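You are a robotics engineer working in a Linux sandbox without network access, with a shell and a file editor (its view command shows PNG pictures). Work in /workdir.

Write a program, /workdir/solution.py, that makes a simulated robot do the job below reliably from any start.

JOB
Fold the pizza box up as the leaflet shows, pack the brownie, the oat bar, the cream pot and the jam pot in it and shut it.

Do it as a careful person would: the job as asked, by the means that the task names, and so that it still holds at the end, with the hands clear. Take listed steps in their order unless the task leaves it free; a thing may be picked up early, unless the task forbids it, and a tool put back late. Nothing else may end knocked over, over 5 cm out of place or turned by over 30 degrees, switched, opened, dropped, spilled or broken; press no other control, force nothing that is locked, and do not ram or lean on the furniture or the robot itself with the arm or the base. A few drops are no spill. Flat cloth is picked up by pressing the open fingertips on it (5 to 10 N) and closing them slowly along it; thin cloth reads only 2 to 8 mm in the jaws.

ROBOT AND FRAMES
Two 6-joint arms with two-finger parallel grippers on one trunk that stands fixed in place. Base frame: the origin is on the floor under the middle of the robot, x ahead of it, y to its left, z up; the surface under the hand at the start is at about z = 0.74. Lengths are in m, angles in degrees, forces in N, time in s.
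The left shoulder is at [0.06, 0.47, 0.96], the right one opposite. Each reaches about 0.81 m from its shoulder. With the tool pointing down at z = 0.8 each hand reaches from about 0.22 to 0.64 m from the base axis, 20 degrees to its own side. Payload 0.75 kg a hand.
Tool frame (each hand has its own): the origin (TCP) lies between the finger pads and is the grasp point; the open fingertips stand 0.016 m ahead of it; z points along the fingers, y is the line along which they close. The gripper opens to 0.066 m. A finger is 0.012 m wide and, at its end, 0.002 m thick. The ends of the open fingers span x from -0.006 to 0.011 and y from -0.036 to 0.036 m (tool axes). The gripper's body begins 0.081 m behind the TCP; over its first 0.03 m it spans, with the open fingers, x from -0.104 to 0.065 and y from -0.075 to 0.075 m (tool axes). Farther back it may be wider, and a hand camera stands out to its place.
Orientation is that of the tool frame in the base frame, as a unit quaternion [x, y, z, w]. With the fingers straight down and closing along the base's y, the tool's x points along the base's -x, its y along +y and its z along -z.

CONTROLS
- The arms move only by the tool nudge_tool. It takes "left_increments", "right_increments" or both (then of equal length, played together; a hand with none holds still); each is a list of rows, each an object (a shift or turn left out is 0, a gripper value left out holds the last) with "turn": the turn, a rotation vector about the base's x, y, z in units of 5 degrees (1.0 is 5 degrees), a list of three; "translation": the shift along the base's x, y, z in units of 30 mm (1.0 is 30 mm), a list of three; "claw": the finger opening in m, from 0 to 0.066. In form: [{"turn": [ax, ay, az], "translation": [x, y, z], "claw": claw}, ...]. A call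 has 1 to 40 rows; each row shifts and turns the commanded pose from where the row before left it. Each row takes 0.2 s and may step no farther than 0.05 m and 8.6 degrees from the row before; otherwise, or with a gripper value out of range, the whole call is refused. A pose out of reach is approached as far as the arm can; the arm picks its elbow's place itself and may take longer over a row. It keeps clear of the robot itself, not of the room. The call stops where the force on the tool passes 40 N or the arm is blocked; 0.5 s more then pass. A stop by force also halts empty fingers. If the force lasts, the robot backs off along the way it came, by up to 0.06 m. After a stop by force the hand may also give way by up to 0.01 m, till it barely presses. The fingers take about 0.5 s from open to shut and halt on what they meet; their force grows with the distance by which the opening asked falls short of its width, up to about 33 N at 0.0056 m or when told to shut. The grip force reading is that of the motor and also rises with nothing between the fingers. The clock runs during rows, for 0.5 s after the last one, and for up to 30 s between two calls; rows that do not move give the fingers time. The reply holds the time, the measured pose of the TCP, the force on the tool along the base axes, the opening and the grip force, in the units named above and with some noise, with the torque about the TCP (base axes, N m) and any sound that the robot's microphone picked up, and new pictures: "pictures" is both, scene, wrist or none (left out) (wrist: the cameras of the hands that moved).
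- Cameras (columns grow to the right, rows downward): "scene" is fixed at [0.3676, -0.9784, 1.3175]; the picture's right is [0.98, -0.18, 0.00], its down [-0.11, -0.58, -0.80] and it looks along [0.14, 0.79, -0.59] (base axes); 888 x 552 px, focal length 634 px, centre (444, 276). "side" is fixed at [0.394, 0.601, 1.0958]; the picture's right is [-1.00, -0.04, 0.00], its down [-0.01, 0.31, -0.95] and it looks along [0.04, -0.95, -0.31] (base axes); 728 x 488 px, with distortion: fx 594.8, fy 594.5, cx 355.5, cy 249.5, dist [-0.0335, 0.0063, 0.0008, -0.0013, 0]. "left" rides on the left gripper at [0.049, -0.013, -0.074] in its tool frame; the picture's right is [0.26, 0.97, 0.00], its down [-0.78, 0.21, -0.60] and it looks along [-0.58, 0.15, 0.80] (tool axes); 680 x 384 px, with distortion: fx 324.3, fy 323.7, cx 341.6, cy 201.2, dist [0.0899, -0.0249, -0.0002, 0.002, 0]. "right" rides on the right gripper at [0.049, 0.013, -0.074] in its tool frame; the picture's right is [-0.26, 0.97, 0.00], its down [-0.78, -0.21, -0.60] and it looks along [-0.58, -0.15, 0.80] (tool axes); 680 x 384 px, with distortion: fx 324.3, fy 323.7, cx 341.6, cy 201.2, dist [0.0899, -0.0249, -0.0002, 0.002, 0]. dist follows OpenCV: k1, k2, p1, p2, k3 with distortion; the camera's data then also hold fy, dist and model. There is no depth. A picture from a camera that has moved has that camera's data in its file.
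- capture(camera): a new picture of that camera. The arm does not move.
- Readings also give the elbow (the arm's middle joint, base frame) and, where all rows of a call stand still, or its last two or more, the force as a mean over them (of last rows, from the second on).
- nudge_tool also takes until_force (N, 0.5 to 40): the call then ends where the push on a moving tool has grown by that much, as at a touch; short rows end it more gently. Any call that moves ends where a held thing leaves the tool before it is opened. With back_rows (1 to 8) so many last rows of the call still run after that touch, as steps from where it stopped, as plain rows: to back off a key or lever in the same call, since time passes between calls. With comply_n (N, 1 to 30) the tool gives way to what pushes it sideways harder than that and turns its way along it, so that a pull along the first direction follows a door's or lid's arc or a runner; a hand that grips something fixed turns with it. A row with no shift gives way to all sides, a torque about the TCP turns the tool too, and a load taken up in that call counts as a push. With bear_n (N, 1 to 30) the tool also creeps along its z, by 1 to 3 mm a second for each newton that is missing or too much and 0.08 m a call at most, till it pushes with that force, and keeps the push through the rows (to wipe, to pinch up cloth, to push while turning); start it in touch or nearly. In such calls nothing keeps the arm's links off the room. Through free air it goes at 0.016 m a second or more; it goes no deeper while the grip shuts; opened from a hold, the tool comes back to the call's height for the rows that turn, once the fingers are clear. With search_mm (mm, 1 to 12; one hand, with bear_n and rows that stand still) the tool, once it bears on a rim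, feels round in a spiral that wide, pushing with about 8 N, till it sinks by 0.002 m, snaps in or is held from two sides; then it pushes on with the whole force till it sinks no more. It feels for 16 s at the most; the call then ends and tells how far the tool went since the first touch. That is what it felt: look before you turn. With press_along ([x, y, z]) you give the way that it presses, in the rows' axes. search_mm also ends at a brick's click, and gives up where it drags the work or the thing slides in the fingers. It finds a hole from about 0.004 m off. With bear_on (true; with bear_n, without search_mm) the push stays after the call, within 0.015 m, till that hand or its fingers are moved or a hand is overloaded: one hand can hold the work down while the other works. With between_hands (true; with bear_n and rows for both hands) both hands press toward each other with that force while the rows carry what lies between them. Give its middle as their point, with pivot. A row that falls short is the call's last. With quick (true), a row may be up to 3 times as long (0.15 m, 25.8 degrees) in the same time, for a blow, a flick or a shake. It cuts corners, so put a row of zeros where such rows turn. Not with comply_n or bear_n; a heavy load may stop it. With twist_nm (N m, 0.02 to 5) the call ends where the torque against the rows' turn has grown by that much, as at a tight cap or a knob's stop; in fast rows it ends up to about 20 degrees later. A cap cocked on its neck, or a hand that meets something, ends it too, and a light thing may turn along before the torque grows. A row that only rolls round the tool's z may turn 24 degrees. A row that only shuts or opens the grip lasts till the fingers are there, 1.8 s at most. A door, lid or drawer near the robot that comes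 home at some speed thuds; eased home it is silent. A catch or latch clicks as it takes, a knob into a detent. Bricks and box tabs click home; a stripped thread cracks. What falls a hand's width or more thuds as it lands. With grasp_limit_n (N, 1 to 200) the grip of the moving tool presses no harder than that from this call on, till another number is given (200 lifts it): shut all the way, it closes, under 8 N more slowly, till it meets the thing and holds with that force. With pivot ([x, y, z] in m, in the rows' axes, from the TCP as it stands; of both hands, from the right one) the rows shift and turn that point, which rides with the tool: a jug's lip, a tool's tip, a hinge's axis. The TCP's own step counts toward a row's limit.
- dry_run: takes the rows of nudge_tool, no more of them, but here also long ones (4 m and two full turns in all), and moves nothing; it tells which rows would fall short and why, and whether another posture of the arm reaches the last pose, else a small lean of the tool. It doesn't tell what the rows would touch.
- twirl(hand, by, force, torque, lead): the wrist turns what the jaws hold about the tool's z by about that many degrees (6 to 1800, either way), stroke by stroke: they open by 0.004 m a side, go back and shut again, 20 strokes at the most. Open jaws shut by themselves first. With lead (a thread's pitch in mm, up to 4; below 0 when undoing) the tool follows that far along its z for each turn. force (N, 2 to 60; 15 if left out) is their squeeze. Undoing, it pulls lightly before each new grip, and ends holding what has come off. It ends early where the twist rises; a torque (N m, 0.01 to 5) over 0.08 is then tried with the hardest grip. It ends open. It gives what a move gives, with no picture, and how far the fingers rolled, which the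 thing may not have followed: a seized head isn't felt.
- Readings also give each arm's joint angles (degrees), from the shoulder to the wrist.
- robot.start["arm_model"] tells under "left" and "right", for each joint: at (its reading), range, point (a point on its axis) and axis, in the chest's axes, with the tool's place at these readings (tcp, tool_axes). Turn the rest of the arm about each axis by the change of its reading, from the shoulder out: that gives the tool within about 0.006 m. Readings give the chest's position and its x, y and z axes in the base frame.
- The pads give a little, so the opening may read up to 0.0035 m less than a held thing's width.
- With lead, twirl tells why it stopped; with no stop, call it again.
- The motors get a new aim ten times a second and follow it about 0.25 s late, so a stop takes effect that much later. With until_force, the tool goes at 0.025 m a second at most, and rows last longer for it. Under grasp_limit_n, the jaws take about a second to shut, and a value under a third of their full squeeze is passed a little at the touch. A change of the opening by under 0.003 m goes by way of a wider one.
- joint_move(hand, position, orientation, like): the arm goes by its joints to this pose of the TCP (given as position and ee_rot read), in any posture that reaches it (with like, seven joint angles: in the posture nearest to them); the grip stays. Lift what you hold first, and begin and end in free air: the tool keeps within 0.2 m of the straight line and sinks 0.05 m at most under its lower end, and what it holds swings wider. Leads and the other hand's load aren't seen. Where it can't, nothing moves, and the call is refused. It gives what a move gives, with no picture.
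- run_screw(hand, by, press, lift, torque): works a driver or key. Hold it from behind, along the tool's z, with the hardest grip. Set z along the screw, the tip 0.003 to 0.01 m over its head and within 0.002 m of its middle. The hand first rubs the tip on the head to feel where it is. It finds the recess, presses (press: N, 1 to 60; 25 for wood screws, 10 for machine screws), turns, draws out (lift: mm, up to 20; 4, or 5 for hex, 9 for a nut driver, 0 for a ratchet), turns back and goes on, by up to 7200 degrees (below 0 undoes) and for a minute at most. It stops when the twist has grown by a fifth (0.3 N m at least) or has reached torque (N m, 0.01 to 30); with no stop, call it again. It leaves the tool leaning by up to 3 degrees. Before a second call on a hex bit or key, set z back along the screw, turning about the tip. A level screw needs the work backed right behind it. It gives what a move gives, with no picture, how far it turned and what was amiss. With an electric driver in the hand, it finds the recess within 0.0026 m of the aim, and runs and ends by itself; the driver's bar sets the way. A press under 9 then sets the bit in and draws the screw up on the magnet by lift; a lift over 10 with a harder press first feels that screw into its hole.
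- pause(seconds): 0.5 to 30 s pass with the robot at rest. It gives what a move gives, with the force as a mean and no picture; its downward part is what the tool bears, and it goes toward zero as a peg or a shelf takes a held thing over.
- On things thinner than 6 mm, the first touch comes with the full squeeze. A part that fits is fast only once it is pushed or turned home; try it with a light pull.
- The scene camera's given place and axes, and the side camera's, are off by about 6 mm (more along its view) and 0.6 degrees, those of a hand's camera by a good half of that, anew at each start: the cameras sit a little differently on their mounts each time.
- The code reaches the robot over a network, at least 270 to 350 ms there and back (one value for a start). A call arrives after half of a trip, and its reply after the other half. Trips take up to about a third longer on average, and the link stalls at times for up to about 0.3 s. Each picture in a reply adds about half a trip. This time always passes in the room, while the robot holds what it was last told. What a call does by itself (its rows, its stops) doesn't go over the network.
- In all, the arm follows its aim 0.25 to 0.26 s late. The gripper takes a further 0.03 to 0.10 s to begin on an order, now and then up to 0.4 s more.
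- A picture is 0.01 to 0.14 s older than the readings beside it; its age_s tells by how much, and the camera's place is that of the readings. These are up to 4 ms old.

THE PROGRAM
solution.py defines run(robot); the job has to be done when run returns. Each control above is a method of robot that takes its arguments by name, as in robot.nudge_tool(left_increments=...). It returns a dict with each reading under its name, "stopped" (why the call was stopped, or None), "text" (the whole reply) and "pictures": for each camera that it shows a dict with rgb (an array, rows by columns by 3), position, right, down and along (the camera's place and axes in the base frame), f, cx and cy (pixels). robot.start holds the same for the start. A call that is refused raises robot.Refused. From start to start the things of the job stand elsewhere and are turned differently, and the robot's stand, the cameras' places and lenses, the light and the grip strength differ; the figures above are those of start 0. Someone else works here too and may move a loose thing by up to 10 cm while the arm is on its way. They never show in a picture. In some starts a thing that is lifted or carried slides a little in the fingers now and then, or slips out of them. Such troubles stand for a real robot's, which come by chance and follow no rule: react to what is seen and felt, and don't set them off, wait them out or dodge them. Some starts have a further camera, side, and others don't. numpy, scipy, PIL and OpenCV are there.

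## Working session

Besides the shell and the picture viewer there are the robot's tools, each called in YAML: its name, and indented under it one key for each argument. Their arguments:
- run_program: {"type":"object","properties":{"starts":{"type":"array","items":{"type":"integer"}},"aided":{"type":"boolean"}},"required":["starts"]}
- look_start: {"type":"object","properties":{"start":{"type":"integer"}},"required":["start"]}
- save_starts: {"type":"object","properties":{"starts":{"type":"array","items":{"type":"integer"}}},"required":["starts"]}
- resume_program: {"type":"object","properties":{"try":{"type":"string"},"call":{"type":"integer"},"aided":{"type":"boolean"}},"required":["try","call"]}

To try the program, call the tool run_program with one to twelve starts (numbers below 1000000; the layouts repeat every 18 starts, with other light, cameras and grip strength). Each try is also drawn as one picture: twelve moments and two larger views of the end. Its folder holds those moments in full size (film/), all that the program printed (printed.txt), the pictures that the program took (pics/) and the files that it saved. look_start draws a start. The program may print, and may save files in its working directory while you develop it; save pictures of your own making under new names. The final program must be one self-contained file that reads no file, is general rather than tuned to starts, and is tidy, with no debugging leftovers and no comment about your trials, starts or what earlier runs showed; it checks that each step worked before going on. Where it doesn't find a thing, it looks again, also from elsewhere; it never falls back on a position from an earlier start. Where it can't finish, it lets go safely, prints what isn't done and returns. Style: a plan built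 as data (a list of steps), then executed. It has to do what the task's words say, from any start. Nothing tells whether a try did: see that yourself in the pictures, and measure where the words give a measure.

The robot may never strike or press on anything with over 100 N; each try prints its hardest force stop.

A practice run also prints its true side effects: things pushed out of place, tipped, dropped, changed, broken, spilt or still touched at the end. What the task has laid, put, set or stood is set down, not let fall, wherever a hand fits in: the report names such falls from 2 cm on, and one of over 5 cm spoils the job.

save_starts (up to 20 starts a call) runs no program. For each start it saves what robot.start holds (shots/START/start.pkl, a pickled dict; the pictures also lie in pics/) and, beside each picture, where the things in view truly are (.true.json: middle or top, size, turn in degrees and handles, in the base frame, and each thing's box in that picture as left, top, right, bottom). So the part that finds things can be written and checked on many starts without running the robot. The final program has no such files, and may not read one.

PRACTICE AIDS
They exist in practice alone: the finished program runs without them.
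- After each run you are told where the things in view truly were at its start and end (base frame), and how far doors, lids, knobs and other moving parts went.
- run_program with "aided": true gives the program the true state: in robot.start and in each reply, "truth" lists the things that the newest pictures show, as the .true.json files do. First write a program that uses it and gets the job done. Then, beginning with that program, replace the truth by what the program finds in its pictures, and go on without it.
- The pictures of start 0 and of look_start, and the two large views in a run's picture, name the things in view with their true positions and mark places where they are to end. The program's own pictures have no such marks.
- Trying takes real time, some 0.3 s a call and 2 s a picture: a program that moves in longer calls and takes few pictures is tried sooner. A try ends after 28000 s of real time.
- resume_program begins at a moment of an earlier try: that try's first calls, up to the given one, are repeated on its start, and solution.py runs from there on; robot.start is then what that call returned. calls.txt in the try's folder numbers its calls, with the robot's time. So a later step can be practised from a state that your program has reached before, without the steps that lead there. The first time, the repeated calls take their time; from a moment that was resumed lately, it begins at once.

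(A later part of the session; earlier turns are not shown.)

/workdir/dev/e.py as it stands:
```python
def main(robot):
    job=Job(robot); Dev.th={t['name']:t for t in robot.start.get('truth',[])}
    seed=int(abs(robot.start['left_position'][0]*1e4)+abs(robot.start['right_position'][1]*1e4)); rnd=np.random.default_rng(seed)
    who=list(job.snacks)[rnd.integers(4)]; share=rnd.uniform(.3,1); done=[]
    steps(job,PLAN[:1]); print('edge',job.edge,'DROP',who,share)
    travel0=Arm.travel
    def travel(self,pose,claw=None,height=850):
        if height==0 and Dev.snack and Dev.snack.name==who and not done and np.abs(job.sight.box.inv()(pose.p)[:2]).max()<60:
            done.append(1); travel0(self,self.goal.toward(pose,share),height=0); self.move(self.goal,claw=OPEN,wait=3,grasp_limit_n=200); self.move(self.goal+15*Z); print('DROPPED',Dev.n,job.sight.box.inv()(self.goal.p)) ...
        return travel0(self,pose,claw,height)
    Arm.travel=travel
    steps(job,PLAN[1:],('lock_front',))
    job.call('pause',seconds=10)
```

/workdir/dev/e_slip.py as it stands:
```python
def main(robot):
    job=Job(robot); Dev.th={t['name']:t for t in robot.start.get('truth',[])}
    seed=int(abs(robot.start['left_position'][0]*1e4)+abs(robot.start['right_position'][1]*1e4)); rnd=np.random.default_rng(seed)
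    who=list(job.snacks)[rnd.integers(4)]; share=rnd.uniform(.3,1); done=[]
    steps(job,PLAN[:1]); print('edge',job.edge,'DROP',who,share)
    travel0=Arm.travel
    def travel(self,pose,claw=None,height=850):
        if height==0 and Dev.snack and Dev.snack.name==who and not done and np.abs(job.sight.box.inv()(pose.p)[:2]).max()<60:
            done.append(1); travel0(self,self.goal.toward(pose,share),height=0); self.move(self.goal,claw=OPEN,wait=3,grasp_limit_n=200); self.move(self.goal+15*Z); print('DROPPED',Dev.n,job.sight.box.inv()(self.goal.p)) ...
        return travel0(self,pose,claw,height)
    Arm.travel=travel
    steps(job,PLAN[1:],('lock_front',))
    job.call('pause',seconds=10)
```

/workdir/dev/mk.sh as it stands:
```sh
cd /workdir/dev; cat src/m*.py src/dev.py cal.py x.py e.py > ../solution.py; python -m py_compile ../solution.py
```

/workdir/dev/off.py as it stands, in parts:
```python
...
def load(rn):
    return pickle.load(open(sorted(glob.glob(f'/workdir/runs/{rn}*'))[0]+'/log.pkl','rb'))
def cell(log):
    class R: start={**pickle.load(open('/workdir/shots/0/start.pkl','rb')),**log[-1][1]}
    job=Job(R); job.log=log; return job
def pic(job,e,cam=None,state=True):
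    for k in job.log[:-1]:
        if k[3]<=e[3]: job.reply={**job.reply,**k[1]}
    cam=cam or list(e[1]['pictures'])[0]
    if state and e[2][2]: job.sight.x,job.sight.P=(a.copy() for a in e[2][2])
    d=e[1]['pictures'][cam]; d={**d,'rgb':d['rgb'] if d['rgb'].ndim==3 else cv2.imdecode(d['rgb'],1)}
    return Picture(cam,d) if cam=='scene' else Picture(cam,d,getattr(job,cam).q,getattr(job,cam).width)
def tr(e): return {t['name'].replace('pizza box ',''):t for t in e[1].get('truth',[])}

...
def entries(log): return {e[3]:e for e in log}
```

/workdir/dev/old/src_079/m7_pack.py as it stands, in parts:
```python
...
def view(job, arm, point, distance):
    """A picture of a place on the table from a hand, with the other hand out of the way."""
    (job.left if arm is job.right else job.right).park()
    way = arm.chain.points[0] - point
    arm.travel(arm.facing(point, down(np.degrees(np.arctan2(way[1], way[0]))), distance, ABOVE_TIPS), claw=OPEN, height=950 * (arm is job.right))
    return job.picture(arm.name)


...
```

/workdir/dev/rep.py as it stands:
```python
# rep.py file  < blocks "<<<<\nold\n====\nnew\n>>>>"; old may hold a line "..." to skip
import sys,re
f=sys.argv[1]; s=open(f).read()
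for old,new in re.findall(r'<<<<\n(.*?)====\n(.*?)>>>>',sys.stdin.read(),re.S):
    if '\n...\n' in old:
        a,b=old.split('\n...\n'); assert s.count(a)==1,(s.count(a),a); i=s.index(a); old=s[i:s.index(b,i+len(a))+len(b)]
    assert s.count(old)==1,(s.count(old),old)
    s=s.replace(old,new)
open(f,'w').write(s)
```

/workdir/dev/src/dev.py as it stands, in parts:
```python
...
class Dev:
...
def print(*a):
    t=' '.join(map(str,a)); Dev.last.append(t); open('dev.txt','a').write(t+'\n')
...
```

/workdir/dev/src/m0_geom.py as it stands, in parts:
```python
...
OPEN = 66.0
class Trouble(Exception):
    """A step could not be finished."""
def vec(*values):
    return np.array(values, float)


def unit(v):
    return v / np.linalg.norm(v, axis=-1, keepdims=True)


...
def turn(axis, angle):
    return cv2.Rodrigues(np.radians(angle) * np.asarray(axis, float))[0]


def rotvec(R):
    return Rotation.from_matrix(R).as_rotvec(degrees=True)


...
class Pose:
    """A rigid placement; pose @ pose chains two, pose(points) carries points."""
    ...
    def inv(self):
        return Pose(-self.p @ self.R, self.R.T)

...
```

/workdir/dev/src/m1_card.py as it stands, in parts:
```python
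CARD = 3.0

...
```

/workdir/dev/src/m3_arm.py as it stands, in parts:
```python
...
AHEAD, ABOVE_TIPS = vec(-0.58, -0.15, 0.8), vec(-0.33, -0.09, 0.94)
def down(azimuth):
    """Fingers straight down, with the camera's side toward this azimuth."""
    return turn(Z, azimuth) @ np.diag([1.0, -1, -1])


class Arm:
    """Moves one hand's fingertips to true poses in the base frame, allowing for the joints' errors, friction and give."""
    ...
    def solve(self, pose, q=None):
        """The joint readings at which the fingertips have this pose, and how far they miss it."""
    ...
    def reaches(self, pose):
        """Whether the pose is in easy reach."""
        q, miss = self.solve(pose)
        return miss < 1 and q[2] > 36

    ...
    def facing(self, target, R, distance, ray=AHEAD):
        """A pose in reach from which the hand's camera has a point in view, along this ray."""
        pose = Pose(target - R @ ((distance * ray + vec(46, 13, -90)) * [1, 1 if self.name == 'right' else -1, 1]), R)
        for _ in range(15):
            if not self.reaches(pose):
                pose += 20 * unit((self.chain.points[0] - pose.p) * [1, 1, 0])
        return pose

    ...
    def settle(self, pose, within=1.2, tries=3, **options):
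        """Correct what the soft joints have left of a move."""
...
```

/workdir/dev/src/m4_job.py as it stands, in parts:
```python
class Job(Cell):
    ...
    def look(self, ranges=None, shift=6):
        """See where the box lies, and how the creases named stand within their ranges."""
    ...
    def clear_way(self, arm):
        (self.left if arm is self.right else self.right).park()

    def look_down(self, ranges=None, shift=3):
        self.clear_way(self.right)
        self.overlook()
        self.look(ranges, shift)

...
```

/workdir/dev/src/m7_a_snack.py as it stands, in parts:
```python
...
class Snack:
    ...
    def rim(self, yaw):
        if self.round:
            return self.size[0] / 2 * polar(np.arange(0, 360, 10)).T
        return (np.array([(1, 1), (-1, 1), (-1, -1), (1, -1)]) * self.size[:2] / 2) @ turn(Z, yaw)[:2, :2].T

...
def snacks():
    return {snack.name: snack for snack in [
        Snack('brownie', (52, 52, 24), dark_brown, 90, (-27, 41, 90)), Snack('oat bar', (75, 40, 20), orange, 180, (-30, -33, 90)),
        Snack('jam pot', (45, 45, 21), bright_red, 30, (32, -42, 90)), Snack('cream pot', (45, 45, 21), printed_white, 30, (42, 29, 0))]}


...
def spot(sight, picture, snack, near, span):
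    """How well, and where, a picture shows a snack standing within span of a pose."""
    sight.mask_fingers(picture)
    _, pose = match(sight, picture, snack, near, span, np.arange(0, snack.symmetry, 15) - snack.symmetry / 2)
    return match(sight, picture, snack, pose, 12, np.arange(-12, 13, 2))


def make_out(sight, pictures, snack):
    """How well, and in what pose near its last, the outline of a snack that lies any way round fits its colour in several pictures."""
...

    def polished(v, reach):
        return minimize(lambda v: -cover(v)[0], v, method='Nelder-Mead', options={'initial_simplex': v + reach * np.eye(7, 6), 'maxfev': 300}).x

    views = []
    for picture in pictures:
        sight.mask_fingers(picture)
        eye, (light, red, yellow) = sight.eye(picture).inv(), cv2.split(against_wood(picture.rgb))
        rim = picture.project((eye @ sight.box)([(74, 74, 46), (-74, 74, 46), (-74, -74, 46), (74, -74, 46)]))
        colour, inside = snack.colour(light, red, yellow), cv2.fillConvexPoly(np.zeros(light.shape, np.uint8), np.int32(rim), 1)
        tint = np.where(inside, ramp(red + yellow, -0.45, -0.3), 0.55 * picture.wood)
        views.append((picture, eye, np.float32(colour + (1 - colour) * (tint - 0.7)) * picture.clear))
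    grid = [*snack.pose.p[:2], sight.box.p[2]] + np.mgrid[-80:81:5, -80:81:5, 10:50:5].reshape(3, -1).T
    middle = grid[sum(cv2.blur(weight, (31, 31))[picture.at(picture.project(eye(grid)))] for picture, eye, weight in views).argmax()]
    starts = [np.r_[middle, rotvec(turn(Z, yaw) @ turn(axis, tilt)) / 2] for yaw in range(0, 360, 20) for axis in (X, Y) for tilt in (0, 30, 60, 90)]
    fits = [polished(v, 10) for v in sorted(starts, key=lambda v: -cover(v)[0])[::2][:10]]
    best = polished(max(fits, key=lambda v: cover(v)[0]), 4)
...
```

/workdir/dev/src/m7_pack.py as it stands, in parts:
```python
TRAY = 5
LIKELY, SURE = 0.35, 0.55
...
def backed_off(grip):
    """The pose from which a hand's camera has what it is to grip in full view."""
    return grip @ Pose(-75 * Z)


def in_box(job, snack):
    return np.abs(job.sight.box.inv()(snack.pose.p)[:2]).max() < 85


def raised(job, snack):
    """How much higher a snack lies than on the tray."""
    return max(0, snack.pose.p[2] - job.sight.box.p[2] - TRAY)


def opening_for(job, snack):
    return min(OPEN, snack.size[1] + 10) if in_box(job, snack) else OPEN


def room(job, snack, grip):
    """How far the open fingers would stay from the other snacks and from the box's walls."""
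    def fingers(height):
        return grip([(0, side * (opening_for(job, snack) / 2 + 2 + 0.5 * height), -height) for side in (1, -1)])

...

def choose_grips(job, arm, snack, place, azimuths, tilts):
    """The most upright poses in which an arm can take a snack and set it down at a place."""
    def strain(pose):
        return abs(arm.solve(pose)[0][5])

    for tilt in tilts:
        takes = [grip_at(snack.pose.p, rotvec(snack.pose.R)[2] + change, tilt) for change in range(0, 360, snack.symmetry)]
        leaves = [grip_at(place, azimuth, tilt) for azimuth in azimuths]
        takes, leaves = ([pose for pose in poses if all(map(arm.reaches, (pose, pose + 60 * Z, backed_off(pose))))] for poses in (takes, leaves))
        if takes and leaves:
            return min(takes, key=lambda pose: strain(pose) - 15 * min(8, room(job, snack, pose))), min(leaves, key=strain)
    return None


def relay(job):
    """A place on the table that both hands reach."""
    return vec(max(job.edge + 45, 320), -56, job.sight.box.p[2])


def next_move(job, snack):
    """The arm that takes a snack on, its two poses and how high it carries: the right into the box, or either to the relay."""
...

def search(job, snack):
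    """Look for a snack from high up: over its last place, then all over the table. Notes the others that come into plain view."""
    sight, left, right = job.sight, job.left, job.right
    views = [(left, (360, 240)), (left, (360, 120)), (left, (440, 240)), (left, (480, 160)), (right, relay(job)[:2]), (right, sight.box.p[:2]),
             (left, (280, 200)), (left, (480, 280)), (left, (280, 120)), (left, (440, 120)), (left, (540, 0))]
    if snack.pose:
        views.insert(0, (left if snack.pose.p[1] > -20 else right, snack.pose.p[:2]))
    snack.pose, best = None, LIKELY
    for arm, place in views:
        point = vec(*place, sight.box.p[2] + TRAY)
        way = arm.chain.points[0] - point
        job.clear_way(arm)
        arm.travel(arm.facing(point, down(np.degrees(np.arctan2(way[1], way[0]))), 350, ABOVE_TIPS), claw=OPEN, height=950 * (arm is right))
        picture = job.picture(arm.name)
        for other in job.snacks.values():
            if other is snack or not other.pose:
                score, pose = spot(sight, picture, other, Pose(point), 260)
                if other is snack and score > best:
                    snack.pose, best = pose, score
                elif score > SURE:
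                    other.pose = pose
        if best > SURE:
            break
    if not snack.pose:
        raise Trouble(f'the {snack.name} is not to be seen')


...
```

```bash
cd /workdir/dev; sed -i 's/\[(74, 74, 46), (-74, 74, 46), (-74, -74, 46), (74, -74, 46)\]/[(80, 84, RIM), (-80, 84, RIM), (-80, -80, RIM), (80, -80, RIM)]/' src/m7_a_snack.py
grep -n "RIM\b" src/*.py | head; python3 - <<'E'
s=open('/workdir/dev/src/m7_pack.py').read()
head=s[:s.index('def raised(')]
mid=s[s.index('def opening_for('):s.index('def search(')]
new='''def look_at(job, arm, point, aside=0):
    """A picture of a point on the table from high up, with the camera turned so far aside from the arm."""
    way = arm.chain.points[0] - point
    job.clear_way(arm)
    arm.travel(arm.facing(point, down(np.degrees(np.arctan2(way[1], way[0])) + aside), 350, ABOVE_TIPS), claw=OPEN, height=950 * (arm is job.right))
    return job.picture(arm.name)


def nearer_arm(job, snack):
    return job.left if snack.pose.p[1] > -20 else job.right


def search(job, snack):
    """Look for a snack that lies flat, all over the table. Notes the others that come into plain view."""
    sight, left, right = job.sight, job.left, job.right
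    views = [(left, (360, 240)), (left, (360, 120)), (left, (440, 240)), (left, (480, 160)), (right, relay(job)[:2]), (right, sight.box.p[:2]),
             (left, (280, 200)), (left, (480, 280)), (left, (280, 120)), (left, (440, 120)), (left, (540, 0))]
    if snack.pose:
        views.insert(0, (nearer_arm(job, snack), snack.pose.p[:2]))
    snack.pose, best = None, LIKELY
    for arm, place in views:
        point = vec(*place, sight.box.p[2] + TRAY)
        picture = look_at(job, arm, point)
        for other in job.snacks.values():
            if other is snack or not other.pose:
                score, pose = spot(sight, picture, other, Pose(point), 260)
                if other is snack and score > best:
                    snack.pose, best = pose, score
                elif score > SURE:
                    other.pose = pose
        if best > SURE:
            break


def lies_flat(job, snack):
    """See from three sides how a snack lies: it may lean on a wall, stand on edge or lie on another snack.
    A white pot on its side does not stand out from the card; if it was last over the box and is nowhere else, it stays there."""
    sight, over_box, near = job.sight, in_box(job, snack), Pose([*snack.pose.p[:2], job.sight.box.p[2] + TRAY])
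    pictures = [look_at(job, nearer_arm(job, snack), near.p, aside) for aside in (-80, 0, 80)]
    scores, poses = zip(*(spot(sight, picture, snack, near, 100) for picture in pictures))
    places = [pose.p for score, pose in zip(scores, poses) if score > LIKELY]
    if np.median(scores) > 0.5 and np.linalg.norm(np.ptp(places, axis=0)) < 8:
        snack.pose = poses[np.argmax(scores)]
        return True
    white = snack.colour is printed_white
    score, pose = (0, None) if white else make_out(sight, pictures, snack)
    if score > 0.3:
        snack.pose = pose
        return False
    search(job, snack)
    if not snack.pose:
        if not (white and over_box):
            raise Trouble(f'the {snack.name} is not to be seen')
        print(f'The {snack.name} has come down in the box, but not upright.')
        snack.stays = True
    return True


def lay_flat(job, snack):
    """Take a snack by two upright sides and set it down at the relay, turned toward lying flat. It stays if it is wedged in the box, below the rim."""
    box, arm, normal = job.sight.box, nearer_arm(job, snack), snack.pose.R[:, 2]
    hinge, corners = unit(np.cross(normal, Z) + 1e-6 * X), snack.pose(snack.corners)
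    sides = [hinge] if snack.round else [axis for axis, size in zip(snack.pose.R.T, snack.size) if size < 60]
    across = min(sides, key=lambda axis: abs(axis[2]) + 0.3 * abs(axis @ normal))
    takes = [Pose(corners.mean(0) - 5 * Z, down(np.degrees(np.arctan2(across[1], across[0])) + side)) for side in (90, -90)]
    snack.stays = in_box(job, snack) and corners[:, 2].max() < box.p[2] + RIM + 4 and room(job, snack, takes[0]) < 0
    if snack.stays:
        return
    moves = []
    for yaw in range(0, 360, 20):
        R = turn(Z, yaw) @ turn(hinge, min(snack.tilt, 40))
        place = relay(job) + [20, 0, 1 - np.min((corners - takes[0].p) @ R[2])]
        moves += [(take, Pose(place, R @ take.R)) for take in takes if -R[:, 2] @ box.R[:, 1] > -0.1]
    moves = [move for move in moves if all(arm.reaches(pose + rise * Z) for pose in move for rise in (0, 70))]
    if not moves:
        raise Trouble(f'the {snack.name} is out of reach')
    take, leave = min(moves, key=lambda move: sum(strain(arm, pose) for pose in move) + 150 * move[1].R[2, 0])
    arm.travel(take + 70 * Z, claw=opening_for(job, snack), height=880)
    arm.settle(take + 60 * Z)
    carry(job, arm, snack, take, leave, RIM + 12 + take.p[2] - corners[:, 2].min())


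def recover(job, snack):
    """Find a snack that has slipped or is not where it should be, and see that it lies flat."""
    for _ in range(4):
        if snack.stays or lies_flat(job, snack):
            return
        lay_flat(job, snack)
    raise Trouble(f'the {snack.name} does not come to lie flat')


def see(job, arm, snack):
    """Look for a snack about its last place from where a hand is. False if it had to be looked for from elsewhere."""
    score, pose = spot(job.sight, job.picture(arm.name), snack, snack.pose, 100)
    if score > LIKELY:
        snack.pose = pose
    else:
        recover(job, snack)
    return score > LIKELY


def line_up(job, arm, snack, take):
    """Bring the open fingers close over a snack. False, with the hand drawn back, if a last look finds it elsewhere."""
    arm.move(take + 45 * Z, take + 30 * Z, claw=opening_for(job, snack), step=15)
    arm.settle(take + 30 * Z)
    _, found = spot(job.sight, job.picture(arm.name), snack, snack.pose, 50)
    if np.linalg.norm(found.p - snack.pose.p) < 7:
        return True
    arm.move(take + 45 * Z, backed_off(take), claw=[arm.claw, OPEN], step=15)
    return False


def carry(job, arm, snack, take, leave, clear):
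    """Pick a snack up and set it down, with the fingertips so high over the table between. False as soon as it is not in the fingers."""
    least = snack.size[1] - 14 if snack.tilt < 1 else 12
    arm.move(take, step=8)
    arm.settle(take, tries=2)
    arm.move(arm.goal, claw=0, free=False, wait=6, grasp_limit_n=4)
    lifted, over = (Pose([*pose.p[:2], job.sight.box.p[2] + clear], pose.R) for pose in (take, leave))
    for stage in [lambda: arm.move(lifted, step=12), lambda: arm.settle(lifted, 4), lambda: arm.travel(over, height=0), lambda: arm.settle(over, 2),
                  lambda: arm.move(leave + 10 * Z, step=10), lambda: arm.settle(leave + 8 * Z, tries=2),
                  lambda: arm.move(leave, step=3, wait=1), lambda: arm.settle(leave, tries=1)]:
        snack.dropped = not least < arm.width < snack.size[1] + 8
        if snack.dropped:
            break
        stage()
    snack.pose = Pose([*arm.pose.p[:2], leave.p[2] - 7], leave.R @ take.R.T @ snack.pose.R)
    arm.move(arm.goal, claw=min(OPEN, snack.size[1] + 9), free=False, wait=4, grasp_limit_n=200)
    arm.move(arm.goal @ Pose(-35 * Z), backed_off(arm.goal), claw=[arm.claw, OPEN], step=15)
    return not snack.dropped


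def packed(job, snack):
    """Whether a snack has been set down in its spot in the box, or lies elsewhere in it where the fingers do not get round it."""
    if snack.stays or not in_box(job, snack):
        return snack.stays
    astray = np.linalg.norm(job.sight.box.inv()(snack.pose.p)[:2] - snack.spot[:2])
    return astray < 16 and not snack.dropped or room(job, snack, next_move(job, snack)[1]) < 0


def aim_at(job, snack):
    """Bring a hand to where it has a snack in full view, and look. The move that takes it on, or None if it is not as last seen."""
    if next_move(job, snack)[0] is job.right:
        job.look_down()
    (arm, take, leave, clear), before = next_move(job, snack), snack.pose
    job.clear_way(arm)
    arm.travel(backed_off(take), claw=OPEN, height=880)
    if see(job, arm, snack):
        change = before.inv() @ snack.pose
        if np.linalg.norm(change.p) < 20 and np.linalg.norm(rotvec(change.R)) < 15:
            return arm, snack.pose @ before.inv() @ take, leave, clear
    return None


def pack(job, name):
    """Put a snack in its spot in the box."""
    snack, doubts = job.snacks[name], 0
    if not (snack.pose or snack.stays):
        search(job, snack)
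        if not snack.pose:
            raise Trouble(f'the {name} is not to be seen')
    for _ in range(16):
        if packed(job, snack):
            return
        move = aim_at(job, snack)
        doubts = 0 if move else doubts + 1
        if move:
            arm, take, leave, clear = move
            if line_up(job, arm, snack, take) and carry(job, arm, snack, take, leave, clear):
                see(job, arm, snack)
                continue
        if move or doubts % 3 == 0:
            recover(job, snack)
    raise Trouble(f'the {name} does not get into the box')


def check_packing(job):
    """See that all the snacks are in the box, and pack again any that is not."""
    for name, snack in job.snacks.items():
        if not snack.stays:
            job.look_down()
            see(job, job.right, snack)
            pack(job, name)
'''
mid=mid.replace('''def choose_grips(job, arm, snack, place, azimuths, tilts):
    """The most upright poses in which an arm can take a snack and set it down at a place."""
    def strain(pose):
        return abs(arm.solve(pose)[0][5])

''','''def strain(arm, pose):
    """How far the wrist is rolled in a pose."""
    return abs(arm.solve(pose)[0][5])


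def choose_grips(job, arm, snack, place, azimuths, tilts):
    """The most upright poses in which an arm can take a snack and set it down at a place."""
''').replace("strain(pose) - 15 * min(8, room(job, snack, pose))), min(leaves, key=strain)","strain(arm, pose) - 15 * min(8, room(job, snack, pose))), min(leaves, key=lambda pose: strain(arm, pose))")
open('/workdir/dev/src/m7_pack.py','w').write(head+mid+new)
E
sed -i 's/^CARD = 3.0$/CARD, RIM = 3.0, 46.0/' src/m1_card.py; cat src/m6_lid.py | sed -n 1,193p
```

```text
src/m7_a_snack.py:112:        rim = picture.project((eye @ sight.box)([(80, 84, RIM), (-80, 84, RIM), (-80, -80, RIM), (80, -80, RIM)]))


# The left hand's opening while it straddles the crease between the lid and its flap.
SPAN = 28


def lid_pose(rise, wall=90):
    """The lid's pose in the box frame, with its plane so far up from lying open: first the back wall turns, up to wall, then the lid on it."""
    return folded({**dict.fromkeys(NAMES, 0), 'back wall': min(rise, wall), 'lid': max(0, rise - wall)})['lid']


def poke(job, y, z, opening=0):
    """The pose with the left hand's lower fingertip here, coming down from in front of the box; more steeply when open."""
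    tilt = 35 if opening else 45
    return job.sight.box @ Pose([10, *(vec(y, z) + opening / 2 * polar(tilt))], turn(X, tilt) @ down(0))


def face_front(job):
    """Bring the left hand in front of the box, and see where the box lies from there."""
    job.left.travel(poke(job, -130, 110), claw=OPEN)
    job.sight.doubt(2, 0.5)
    job.sight.update(job.picture('left'))


def hold_front(job):
    """Press on the front wall with the left hand, to keep the box down and in its place."""
    arm = job.left
    job.right.park()
    calibrate(job, arm)
    face_front(job)
    arm.move(poke(job, -101, 74), poke(job, -82.4, 53), claw=0, step=10)
    arm.settle(poke(job, -82.4, 51))
    arm.move(poke(job, -82.4, 44.6), push=wrench(-13 * Z, 0 * Z), wait=2, free=False)
    job.sight.doubt(folds={'wall top': (90, 3), 'inner wall': (89, 3)})


def let_go(job):
    arm = job.left
    arm.move(arm.goal + 4 * Z, push=np.zeros(6), free=False, wait=1)
    arm.move(arm.goal + 20 * Z, poke(job, -150, 130), step=15)
    arm.park()


def lift_lid(job):
    """Lift the lid by its left wing, far enough for it to stay clear of the table."""
    sight, arm = job.sight, job.right

    def grip(rise):
        return sight.box @ Pose(lid_pose(rise)(vec(-80, 255, 20)), turn(X, min(0.4 * rise, 25)) @ down(-90))

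    for _ in range(3):
        start = max(0, sight.angles['back wall'])
        job.hover(lambda: grip(start) + 80 * Z)
        arm.move(grip(start) + 35 * Z, grip(start), claw=30, step=12)
        arm.settle(grip(start))
        arm.move(arm.goal, claw=0, wait=5, free=False, grasp_limit_n=10)
        arm.move(*map(grip, np.arange(start + 3, 73, 3)), free=False, wait=10)
        arm.move(*map(grip, range(69, 29, -3)), free=False, wait=2)
        arm.move(arm.goal, claw=30, wait=3, free=False, grasp_limit_n=200)
        arm.move(arm.goal + 60 * Z, arm.goal + 100 * Z, claw=[30, OPEN])
        sight.doubt(folds={'lid': (0, 4), 'left lid wing': (92, 4)})
        job.look({'back wall': (0, 50)}, 3)
        if sight.angles['back wall'] + sight.angles['lid'] > 12:
            return
    raise Trouble('the lid does not come up')


def behind_lid(job, rise, out=0):
    """The pose with the right fingertips on the lid's outside, near its far edge."""
    tilt = np.interp(rise, [90, 160], [45, 25])
    corner = 4.8 * abs(np.sin(np.radians(180 - rise - tilt)))
    return job.sight.box @ Pose(lid_pose(rise)(vec(0, np.interp(rise, [120, 160], [285, 255]) + out, -corner)), turn(X, -tilt) @ down(-90))


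def push_lid(job, start, end, **options):
    return job.right.move(*(behind_lid(job, rise) for rise in np.linspace(start, end, int(abs(end - start) / 3) + 2)[1:]), **options)


def swing_lid(job, end, **options):
    """Get behind the lid with the right hand and push it over."""
    start = np.clip(job.sight.angles['back wall'] + job.sight.angles['lid'] - 16, 8, 90)
    job.right.travel(behind_lid(job, start, 65), claw=44, height=1020)
    job.right.move(behind_lid(job, start), step=15)
    return push_lid(job, start, end, **options)


def swing_bent_lid(job):
    """Push over a lid whose crease has set: near the crease at first, or it would give there and leave the back wall leaning."""
    def touch(wall, lid, y=158, clear=0):
        return job.sight.box @ Pose(lid_pose(wall + lid, wall)(vec(0, y, -3.4 - clear)), turn(X, -45) @ down(-90))

    start = job.sight.angles['back wall'] - 10, job.sight.angles['lid']
    job.right.travel(touch(*start, clear=35), claw=44, height=1020)
    return job.right.move(*(touch(*angles) for angles in np.linspace(start, (90, 66), 16)), touch(90, 68, 190, 2), behind_lid(job, 160), step=8)


def raise_lid(job):
    """Fold the back wall up against the ears, and let the lid come back to where it stands open by itself."""
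    swing_lid(job, 125, wait=10)
    push_lid(job, 125, 50)
    job.right.move(behind_lid(job, 50, 70))
    job.sight.doubt(folds={'back wall': (40, 1), 'lid': (12, 4), 'right back ear': (88, 3), 'left back ear': (88, 3)})
    job.overlook()
    job.look({'back wall': (20, 70)}, 3)


def tuck_flap(job):
    """Bring the lid down with the right hand and take it over with the left, one fingertip on the lid and one on its flap.
    Then, with the right hand standing behind the box as a stop, lead the flap down behind the front wall."""
    sight, right, left = job.sight, job.right, job.left

    def stop(back, z):
        return sight.box @ Pose([0, 105.4 + back, z], turn(X, -3) @ down(-90))

    face_front(job)
    left.move(poke(job, -126, 70), poke(job, -106, 33), poke(job, -97.5, 27), claw=0, step=12)
    left.settle(poke(job, -95.4, 27))
    if (swing_bent_lid(job) if sight.angles['lid'] > 30 else swing_lid(job, 160))['stopped']:
        raise Trouble('the lid is jammed')
    right.settle(behind_lid(job, 160))
    left.move(poke(job, -119, 44), poke(job, -129, 79), poke(job, -115, 105, SPAN), poke(job, -90, 98, SPAN), claw=[0, 0, SPAN, SPAN], step=12)
    left.settle(poke(job, -87, 95, SPAN))
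    left.move(poke(job, -85, 84, SPAN), step=4)
    left.settle(poke(job, -85, 84, SPAN), tries=2)
    right.move(right.goal + 25 * Z, stop(30, 95), stop(20, 25), stop(16, 6), step=20)
    right.settle(stop(0, 4))
    right.move(stop(0, 0), push=wrench(-18 * Z, 0 * Z), free=False, wait=2)
    for y, z in [(-80, 77), (-78, 68), (-78, 58), (-79, 49.5), (-86, 49.5)]:
        left.move(poke(job, y, z, SPAN), step=5)
        left.settle(poke(job, y, z, SPAN))
    right.move(right.goal + 3 * Z, push=np.zeros(6), free=False)
    right.move(stop(15, 20), stop(70, 50), stop(90, 130))


def flap_is_in(job):
    """Whether the lid is down and the front wall's top shows as a bright strip before the flap."""
    sight, picture = job.sight, job.picture('left')
    if card_share(job, picture, lid_pose(173)(np.mgrid[-70:71:7, 150:300:7, 0:1].reshape(3, -1).T)) < 0.7:
        return False
    pixels = picture.project((sight.eye(picture).inv() @ sight.box)(np.moveaxis(np.mgrid[-60:61:3, -98:-80, 46:47], 0, -1)[:, :, 0]))
    level = (picture.blue * (1 - 0.5 * picture.wood))[picture.at(pixels[picture.shows(pixels).all(1)])].sum(0) + 1
    return (level[:-3] / level[3:]).max() > 1.35


def leave_lid(job):
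    job.left.move(poke(job, -100, 62, SPAN), poke(job, -135, 100, SPAN), poke(job, -150, 130), claw=[SPAN, SPAN, OPEN], step=15)
    job.left.park()


def press_lid(job):
    """Press the lid home with the right hand, while the left one goes."""
    right = job.right
    right.travel(behind_lid(job, 160) + 20 * Z, claw=44)
    right.move(behind_lid(job, 168), step=15)
    push_lid(job, 168, 178)
    right.settle(behind_lid(job, 178))
    if job.left.claw < OPEN:
        leave_lid(job)
    push_lid(job, 178, 181)
    right.settle(behind_lid(job, 181))
    right.move(right.goal + 10 * Z, right.goal + 60 * Z, step=10)


def see_lid(job):
    """How far over the lid lies with the hands off it: 180 is shut. While a snack shows, it has sprung open."""
    sight = job.sight
    job.overlook()
    picture = job.picture('right')
    if any(spot(sight, picture, snack, snack.pose, 30)[0] > LIKELY for snack in job.snacks.values()):
        sight.doubt(folds={'back wall': (50, 1), 'lid': (49, 4), 'lid flap': (66, 8)})
        job.look({'back wall': (30, 80)}, 12)
    else:
        sight.doubt(folds={'back wall': (87.5, 1.5), 'lid': (92, 1), 'lid flap': (87, 3)})
        job.look({'lid': (40, 94)}, 8)
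    return sight.angles['back wall'] + sight.angles['lid']


def shut_lid(job):
    """Tuck the flap in and press the lid home, till it stays shut with both hands away."""
    rise = 0
    for _ in range(5):
        if rise < 168:
            tuck_flap(job)
        tucked = rise >= 168 or flap_is_in(job)
        if tucked:
            press_lid(job)
        else:
            leave_lid(job)
        rise = see_lid(job)
        if tucked and rise > 174:
            job.right.park()
            return
    raise Trouble('the lid does not stay shut')
```

```bash
cd /workdir/dev; python3 - <<'E'
s=open('/workdir/dev/src/m7_pack.py').read()
a,b=s.index('def see('),s.index('def line_up(')
s=s[:a]+'''def see(job, arm, snack):
    """Whether a snack shows about its last place from where a hand is."""
    score, pose = spot(job.sight, job.picture(arm.name), snack, snack.pose, 100)
    if score > LIKELY:
        snack.pose = pose
    return score > LIKELY


'''+s[b:]
s=s[:s.index('def aim_at(')]+'''def move_on(job, snack):
    """Take a snack into the box or to the relay, after a look from close by. False if it is not found, not held or not seen there after."""
    for _ in range(3):
        if next_move(job, snack)[0] is job.right:
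            job.look_down()
        (arm, take, leave, clear), before = next_move(job, snack), snack.pose
        job.clear_way(arm)
        arm.travel(backed_off(take), claw=OPEN, height=880)
        if not see(job, arm, snack):
            return False
        change = before.inv() @ snack.pose
        if np.linalg.norm(change.p) < 20 and np.linalg.norm(rotvec(change.R)) < 15:
            take = snack.pose @ before.inv() @ take
            return line_up(job, arm, snack, take) and carry(job, arm, snack, take, leave, clear) and see(job, arm, snack)
    return False


def pack(job, name):
    """Put a snack in its spot in the box."""
    snack = job.snacks[name]
    if not (snack.pose or snack.stays or search(job, snack)):
        raise Trouble(f'the {name} is not to be seen')
    for _ in range(10):
        if packed(job, snack):
            return
        if not move_on(job, snack):
            recover(job, snack)
    raise Trouble(f'the {name} does not get into the box')


def check_packing(job):
    """See that all the snacks are in the box, and pack again any that is not."""
    for name, snack in job.snacks.items():
        job.look_down()
        if not (snack.stays or see(job, job.right, snack)):
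            recover(job, snack)
        pack(job, name)
'''
s=s.replace('''        if best > SURE:
            break

''','''        if best > SURE:
            break
    return snack.pose is not None

''').replace('''"""Look for a snack that lies flat, all over the table. Notes''','''"""Whether a snack is found lying flat anywhere on the table. Notes''').replace('''    search(job, snack)
    if not snack.pose:
        if not (white''','''    if not search(job, snack):
        if not (white''').replace('''    arm.travel(take + 70 * Z, claw=opening''','''    job.clear_way(arm)
    arm.travel(take + 70 * Z, claw=opening''')
open('/workdir/dev/src/m7_pack.py','w').write(s)
E
sed -i 's/> LIKELY for snack in job.snacks.values()):/> LIKELY for snack in job.snacks.values() if snack.pose):/' src/m6_lid.py
python3 rep.py src/dev.py <<'E'
<<<<
def _gauge(job,arm,snack):
...
Dev.gauge0=gauge; gauge=_gauge
====
def _flat(job,snack):
    v=Dev.flat0(job,snack); t=Dev.th.get(snack.name)
    print('  FLAT',v,Dev.n,snack.name,snack.pose and (snack.pose(snack.size[2]/2*Z),round(snack.tilt)),t and (1000*np.array(t['centre']),t['tilt'],t['yaw'])); return v
Dev.flat0=lies_flat; lies_flat=_flat
def _mo(sight,pictures,snack):
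    v=Dev.mo0(sight,pictures,snack); print('  make_out %.2f'%v[0],v[1].R[2].round(2).tolist()); return v
Dev.mo0=make_out; make_out=_mo
>>>>
E
cat > t49.py <<'E'
from off import *
cases=[('100_start75','oat bar',(685,687,697)),('100_start56','oat bar',(724,736,738)),('100_start81','jam pot',(712,718,720)),('099_start83','oat bar',(675,677,679)),('100_start41','brownie',(782,784,796))]
def carry(job,arm,snack,take,leave,clear):
    B=job.sight.box; print('   ',arm.name,'take',B.inv()(take.p),arm.solve(take)[0],'leave',leave.p,'lean',-leave.R[:,2],'x',leave.R[:,0],arm.solve(leave)[0],clear,'tilt after %.0f'%np.degrees(np.arccos((leave@take.inv()@snack.pose).R[2,2])),'room',room(job,snack,take))
Arm.travel=Arm.settle=lambda *a,**k:0
for rn,name,ns in cases:
    log=load(rn); job=cell(log); E=entries(log); job.edge=270
    ps=[pic(job,E[n]) for n in ns]; t=[tr(E[n])[name] for n in ns if name in tr(E[n])][0]; c=1000*np.array(t['centre']); sn=job.snacks[name]
    sn.pose=Pose([c[0]+20,c[1]-20,745]); score,sn.pose=make_out(job.sight,ps,sn); print(rn,name,score,sn.tilt); t0=time.time(); lay_flat(job,sn); print(sn.stays,time.time()-t0)
E
python3 t49.py; grep -n "raised\|in_doubt\|gauge" src/*.py
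```

```text
100_start75 oat bar 0.8474624016566028 44.407659781867316Traceback (most recent call last):
  File "/workdir/dev/t49.py", line 9, in <module>
    sn.pose=Pose([c[0]+20,c[1]-20,745]); score,sn.pose=make_out(job.sight,ps,sn); print(rn,name,score,sn.tilt); t0=time.time(); lay_flat(job,sn); print(sn.stays,time.time()-t0)
                                                                                                                                ~~~~~~~~^^^^^^^^
  File "<string>", line 1719, in lay_flat
  File "<string>", line 1753, in carry
  File "<string>", line 687, in move
  File "<string>", line 663, in send
  File "<string>", line 729, in call
AttributeError: type object 'R' has no attribute 'nudge_tool'
```

```bash
cd /workdir/dev; sed -i 's/^Arm.travel=Arm.settle/import off; off.carry=carry\nArm.travel=Arm.settle/' t49.py; python3 t49.py
```

```text
100_start75 oat bar 0.8474624016566028 44.407659781867316
    right take [  39.  -123.3   28.4] [ 52.   38.5  86.6   3.   54.6 -58.6] leave [340. -56. 750.] lean [-0.6  0.1  0.8] x [-0.8  0.1 -0.6] [ 70.3  42.6  95.3 -54.3  47.7 122.1] 86.3988346004653 tilt after 4 room 18.87699442608161
False 0.3442399501800537
100_start56 oat bar 0.3826248627011254 89.09292145546955
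    right take [ -2.1 -54.7  33.6] [ 44.4  35.8  91.3  -2.4  52.2 124.3] leave [340.  -56.  773.2] lean [-0.6  0.   0.8] x [-0.8  0.  -0.6] [ 72.1  38.5  98.2 -60.3  44.9 114.9] 91.62563976706679 tilt after 49 room 31.244050693692202
False 0.41909146308898926
100_start81 jam pot 0.8967969657497493 80.77875313575325
    right take [  49.4 -129.8   15.8] [ 55.1  40.5  86.   -1.2  54.5 -43.4] leave [340.  -56.  757.6] lean [-0.6  0.   0.8] x [-0.8  0.  -0.6] [ 71.4  41.6  95.8 -58.7  47.9 115.3] 73.52657422322977 tilt after 41 room 41.517118246750556
False 0.43090295791625977
099_start83 oat bar 0.8591904581373616 35.40856673993264
    right take [-15.  -64.6  26.1] [ 43.2  38.8  86.4  -0.4  54.9 128.9] leave [340.  -56.  746.9] lean [-0.6 -0.1  0.8] x [-0.8 -0.2 -0.6] [ 68.5  39.4 100.2 -59.3  36.3 102.4] 84.12245914638856 tilt after 0 room 21.493691266118475
False 0.486541748046875
100_start41 brownie 0.588527085747202 89.33946863907212
    right take [-17.7  35.7  26.6] [  32.    30.8  101.9    3.7   47.5 -145.7] leave [340.  -56.  768.9] lean [-0.6  0.   0.8] x [-0.8  0.  -0.6] [ 70.2  38.7  98.3 -53.9  46.4 115. ] 84.59076850026406 tilt after 49 room 1.9079293388471683
False 0.4361763000488281
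```

```bash
cd /workdir/dev; sed -i "s/who=list(job.snacks)\[rnd.integers(4)\]; share=rnd.uniform(.3,1)/who=list(job.snacks)[rnd.choice([0,0,1,1,1,2,2,3])]; share=rnd.uniform(.25,.8)/" e_slip.py; cp e_slip.py e.py; sh mk.sh; python3 -c "import ast;ast.parse(open('../solution.py').read())"; cp -r src old/src_101
```

```text
(no output)
```

run_program:
  starts: [84,85,86,87,88,89,90,91,92,93,94,95]
  aided: true

```text
start 84: the program ran to its end; ended at 1732 s after 857 calls; force stops 1, the hardest at 40 N; side effects: none; picture: runs/101_start84/film.png
truly, at the start (base frame, m): pizza box middle [0.476, -0.219, 0.741], turned -179.0 degrees; brownie middle [0.318, 0.185, 0.757], turned 76.0 degrees; pizza box inside top [0.476, -0.221, 0.743], turned -179.0 degrees; oat bar middle [0.349, 0.273, 0.755], turned 159.0 degrees; cream pot middle [0.422, 0.151, 0.755], turned 72.0 degrees; jam pot middle [0.45, 0.237, 0.755], turned 72.0 degrees; green napkin middle [0.484, 0.467, 0.76], its own corners [[0.501, 0.526, 0.745], [0.528, 0.444, 0.745], [0.464, 0.36, 0.751], [0.387, 0.5, 0.768]], 31% lying open; laundry tray middle [0.485, 0.47, 0.762], turned -90.0 degrees; yellow bar cloth middle [0.619, 0.453, 0.762], its own corners [[0.656, 0.558, 0.767], [0.632, 0.429, 0.745], [0.612, 0.33, 0.786], [0.533, 0.493, 0.77]], 33% lying open; blue tea towel middle [0.35, 0.445, 0.767], its own corners [[0.409, 0.524, 0.75], [0.359, 0.477, 0.745], [0.268, 0.362, 0.746], [0.385, 0.455, 0.773]], 19% lying open; pizza box right front ear middle [0.366, -0.106, 0.741], turned to -0.0 degrees (shut 90.0, open 0.0); snack tray middle [0.384, 0.211, 0.742], turned 72.0 degrees; pizza box wall top middle [0.474, -0.081, 0.741], turned to -0.0 degrees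 (shut 90.0, open 0.0); pizza box inner wall middle [0.474, -0.057, 0.741], turned to 0.0 degrees (shut 90.0, open 0.0); pizza box front wall middle [0.474, -0.106, 0.741], turned to -0.0 degrees (shut 90.0, open 0.0); pizza box right side middle [0.368, -0.221, 0.741], turned to 0.0 degrees (shut 90.0, open 0.0)
truly, at the end (base frame, m): pizza box middle [0.409, -0.202, 0.741], turned -173.0 degrees; brownie middle [0.441, -0.24, 0.755], turned 96.0 degrees; pizza box inside top [0.409, -0.204, 0.743], turned -173.0 degrees; oat bar middle [0.436, -0.163, 0.753], turned 97.0 degrees; cream pot middle [0.422, 0.151, 0.755], turned 72.0 degrees; jam pot middle [0.343, -0.046, 0.75], turned 10.0 degrees; pizza box right front ear middle [0.339, -0.121, 0.763], turned to 89.5 degrees (shut 90.0, open 0.0); pizza box wall top middle [0.399, -0.114, 0.784], turned to 93.3 degrees (shut 90.0, open 0.0); pizza box front wall middle [0.398, -0.111, 0.763], turned to 89.3 degrees (shut 90.0, open 0.0); pizza box inner wall middle [0.399, -0.118, 0.763], turned to 85.7 degrees (shut 90.0, open 0.0); pizza box left front ear middle [0.458, -0.108, 0.763], turned to 89.5 degrees (shut 90.0, open 0.0); pizza box right side middle [0.323, -0.212, 0.763], turned to 89.5 degrees (shut 90.0, open 0.0); pizza box left side middle [0.495, -0.193, 0.763], turned to 89.5 degrees (shut 90.0, open 0.0); pizza box right back ear middle [0.357, -0.299, 0.763], turned to 85.4 degrees (shut 90.0, open 0.0); blue tea towel middle [0.35, 0.445, 0.767], its own corners [[0.409, 0.524, 0.75], [0.359, 0.477, 0.745], [0.268, 0.362, 0.746], [0.385, 0.455, 0.773]], 19% lying open; snack tray middle [0.384, 0.211, 0.742], turned 72.0 degrees
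truly, parts that move: pizza box right front ear turns from 90 (shut) to 0 (open) degrees: -0 at the start, -23.4 to 140.8 on the way, 89.5 at the end; pizza box wall top turns from 90 (shut) to 0 (open) degrees: -0 at the start, -0 to 109.6 on the way, 93.3 at the end; pizza box inner wall turns from 90 (shut) to 0 (open) degrees: 0 at the start, 0 to 108.9 on the way, 85.7 at the end; pizza box front wall turns from 90 (shut) to 0 (open) degrees: -0 at the start, -0.2 to 94.2 on the way, 89.3 at the end; pizza box right side turns from 90 (shut) to 0 (open) degrees: 0 at the start, 0 to 144.4 on the way, 89.5 at the end; pizza box left front ear turns from 90 (shut) to 0 (open) degrees: -0 at the start, -16.3 to 130.6 on the way, 89.5 at the end; pizza box right lid wing turns from 90 (shut) to 0 (open) degrees: 0 at the start, 0 to 159.3 on the way, 94.9 at the end; pizza box right back ear turns from 90 (shut) to 0 (open) degrees: 0 at the start, -23.4 to 143.8 on the way, 85.4 at the end
TROUBLE 856 pack jam pot the jam pot does not come to lie flat
END BW=42 FW=89 IW=86 LBE=87 LFE=90 LW=90 LS=90 lid=13 LF=71 RBE=85 RFE=90 RW=95 RS=90 WT=93 box=[ 409. -202.  741.] -173.0 tilt=0

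start 85: the program ran to its end; ended at 1879 s after 922 calls; force stops 4, the hardest at 41 N; side effects: cream pot was let fall 4 cm into its place; picture: runs/101_start85/film.png
truly, at the start (base frame, m): pizza box middle [0.431, -0.146, 0.741], turned -169.0 degrees; brownie middle [0.351, 0.263, 0.757], turned 71.0 degrees; pizza box inside top [0.432, -0.147, 0.743], turned -169.0 degrees; oat bar middle [0.39, 0.347, 0.755], turned 154.0 degrees; cream pot middle [0.451, 0.219, 0.755], turned 67.0 degrees; jam pot middle [0.487, 0.301, 0.755], turned 67.0 degrees; pizza box right front ear middle [0.303, -0.054, 0.741], turned to -0.0 degrees (shut 90.0, open 0.0); pizza box front wall middle [0.409, -0.035, 0.741], turned to -0.0 degrees (shut 90.0, open 0.0); pizza box wall top middle [0.404, -0.01, 0.741], turned to 0.0 degrees (shut 90.0, open 0.0); pizza box inner wall middle [0.399, 0.014, 0.741], turned to 0.0 degrees (shut 90.0, open 0.0); pizza box right side middle [0.325, -0.167, 0.741], turned to 0.0 degrees (shut 90.0, open 0.0); snack tray middle [0.419, 0.282, 0.742], turned 67.0 degrees; pizza box left front ear middle [0.515, -0.011, 0.741], turned to -0.0 degrees (shut 90.0, open 0.0); green napkin middle [0.484, 0.567, 0.76], its own corners [[0.501, 0.626, 0.745], [0.528, 0.544, 0.745], [0.464, 0.46, 0.751], [0.387, 0.6, 0.768]], 31% lying open; blue tea towel middle [0.35, 0.545, 0.767], its own corners [[0.409, 0.624, 0.75], [0.359, 0.577, 0.745], [0.267, 0.462, 0.746], [0.385, 0.555, 0.773]], 19% lying open; pizza box left side middle [0.537, -0.124, 0.741], turned to 0.0 degrees (shut 90.0, open 0.0)
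truly, at the end (base frame, m): pizza box middle [0.409, -0.199, 0.741], turned -174.0 degrees; brownie middle [0.441, -0.237, 0.755], turned 96.0 degrees; pizza box inside top [0.409, -0.201, 0.743], turned -174.0 degrees; oat bar middle [0.436, -0.159, 0.753], turned 96.0 degrees; cream pot middle [0.342, -0.146, 0.753], turned 2.0 degrees; jam pot middle [0.382, -0.168, 0.753], turned 79.0 degrees; blue tea towel middle [0.35, 0.545, 0.767], its own corners [[0.409, 0.624, 0.75], [0.359, 0.577, 0.745], [0.267, 0.462, 0.746], [0.385, 0.555, 0.773]], 19% lying open; green napkin middle [0.484, 0.567, 0.76], its own corners [[0.501, 0.626, 0.745], [0.528, 0.544, 0.745], [0.464, 0.46, 0.751], [0.387, 0.6, 0.768]], 31% lying open; laundry tray middle [0.485, 0.57, 0.762], turned -90.0 degrees; pizza box right back ear middle [0.357, -0.294, 0.763], turned to 89.3 degrees (shut 90.0, open 0.0); pizza box back wall middle [0.419, -0.292, 0.763], turned to 86.4 degrees (shut 90.0, open 0.0); pizza box lid middle [0.41, -0.207, 0.795], turned to 86.6 degrees (shut 90.0, open 0.0); pizza box right lid wing middle [0.329, -0.212, 0.779], turned to 94.2 degrees (shut 90.0, open 0.0); pizza box left back ear middle [0.481, -0.28, 0.763], turned to 89.3 degrees (shut 90.0, open 0.0); yellow bar cloth middle [0.619, 0.553, 0.762], its own corners [[0.656, 0.658, 0.767], [0.632, 0.529, 0.745], [0.612, 0.43, 0.786], [0.533, 0.593, 0.77]], 33% lying open; pizza box right side middle [0.323, -0.209, 0.763], turned to 89.8 degrees (shut 90.0, open 0.0)
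truly, parts that move: pizza box right front ear turns from 90 (shut) to 0 (open) degrees: -0 at the start, -27 to 137.6 on the way, 89.5 at the end; pizza box front wall turns from 90 (shut) to 0 (open) degrees: -0 at the start, -0.3 to 92.5 on the way, 89.3 at the end; pizza box wall top turns from 90 (shut) to 0 (open) degrees: 0 at the start, -0.1 to 112.9 on the way, 94.9 at the end; pizza box inner wall turns from 90 (shut) to 0 (open) degrees: 0 at the start, 0 to 107.7 on the way, 84.1 at the end; pizza box right side turns from 90 (shut) to 0 (open) degrees: 0 at the start, 0 to 145.7 on the way, 89.8 at the end; pizza box left front ear turns from 90 (shut) to 0 (open) degrees: -0 at the start, -23 to 130.5 on the way, 89.5 at the end; pizza box left side turns from 90 (shut) to 0 (open) degrees: 0 at the start, 0 to 144.2 on the way, 89.8 at the end; pizza box right lid wing turns from 90 (shut) to 0 (open) degrees: 0 at the start, 0 to 158.4 on the way, 94.2 at the end
MARK 920 shut_ t=1867
END BW=86 FW=89 IW=84 LBE=89 LFE=90 LW=91 LS=90 lid=87 LF=90 RBE=89 RFE=90 RW=94 RS=90 WT=95 box=[ 409. -199.  741.] -174.0 tilt=0

start 86: the program ran to its end; ended at 1495 s after 714 calls; force stops 2, the hardest at 45 N; side effects: none; picture: runs/101_start86/film.png
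truly, at the start (base frame, m): pizza box middle [0.362, -0.245, 0.741], turned -159.0 degrees; brownie middle [0.461, 0.231, 0.757], turned -67.0 degrees; pizza box inside top [0.363, -0.247, 0.743], turned -159.0 degrees; oat bar middle [0.489, 0.142, 0.755], turned 16.0 degrees; cream pot middle [0.357, 0.195, 0.755], turned -71.0 degrees; jam pot middle [0.387, 0.11, 0.755], turned -71.0 degrees; pizza box front wall middle [0.321, -0.14, 0.741], turned to -0.0 degrees (shut 90.0, open 0.0); pizza box wall top middle [0.312, -0.116, 0.741], turned to 0.0 degrees (shut 90.0, open 0.0); pizza box inner wall middle [0.303, -0.094, 0.741], turned to 0.0 degrees (shut 90.0, open 0.0); pizza box left front ear middle [0.42, -0.098, 0.741], turned to -0.0 degrees (shut 90.0, open 0.0); pizza box right front ear middle [0.219, -0.177, 0.741], turned to -0.0 degrees (shut 90.0, open 0.0); snack tray middle [0.424, 0.17, 0.742], turned -71.0 degrees; pizza box left side middle [0.463, -0.206, 0.741], turned to 0.0 degrees (shut 90.0, open 0.0); pizza box right side middle [0.261, -0.285, 0.741], turned to 0.0 degrees (shut 90.0, open 0.0); pizza box back wall middle [0.404, -0.351, 0.741], turned to -0.0 degrees (shut 90.0, open 0.0); pizza box left back ear middle [0.504, -0.31, 0.741], turned to 0.0 degrees (shut 90.0, open 0.0)
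truly, at the end (base frame, m): pizza box middle [0.399, -0.198, 0.741], turned -173.0 degrees; brownie middle [0.338, -0.054, 0.752], turned 60.0 degrees; pizza box inside top [0.399, -0.2, 0.743], turned -173.0 degrees; oat bar middle [0.489, 0.142, 0.755], turned 16.0 degrees; cream pot middle [0.357, 0.195, 0.755], turned -71.0 degrees; jam pot middle [0.387, 0.11, 0.755], turned -71.0 degrees; pizza box wall top middle [0.388, -0.11, 0.784], turned to 93.3 degrees (shut 90.0, open 0.0); pizza box right front ear middle [0.329, -0.118, 0.763], turned to 89.5 degrees (shut 90.0, open 0.0); pizza box front wall middle [0.388, -0.107, 0.763], turned to 89.3 degrees (shut 90.0, open 0.0); pizza box inner wall middle [0.389, -0.114, 0.763], turned to 85.8 degrees (shut 90.0, open 0.0); pizza box left front ear middle [0.447, -0.103, 0.763], turned to 89.5 degrees (shut 90.0, open 0.0); pizza box right side middle [0.313, -0.209, 0.763], turned to 89.5 degrees (shut 90.0, open 0.0); pizza box left side middle [0.485, -0.187, 0.763], turned to 89.5 degrees (shut 90.0, open 0.0); blue tea towel middle [0.35, 0.444, 0.767], its own corners [[0.409, 0.524, 0.75], [0.359, 0.477, 0.745], [0.268, 0.362, 0.746], [0.385, 0.455, 0.773]], 19% lying open; pizza box right back ear middle [0.349, -0.295, 0.763], turned to 86.9 degrees (shut 90.0, open 0.0); green napkin middle [0.485, 0.466, 0.76], its own corners [[0.501, 0.526, 0.745], [0.528, 0.443, 0.745], [0.465, 0.359, 0.751], [0.387, 0.5, 0.768]], 31% lying open
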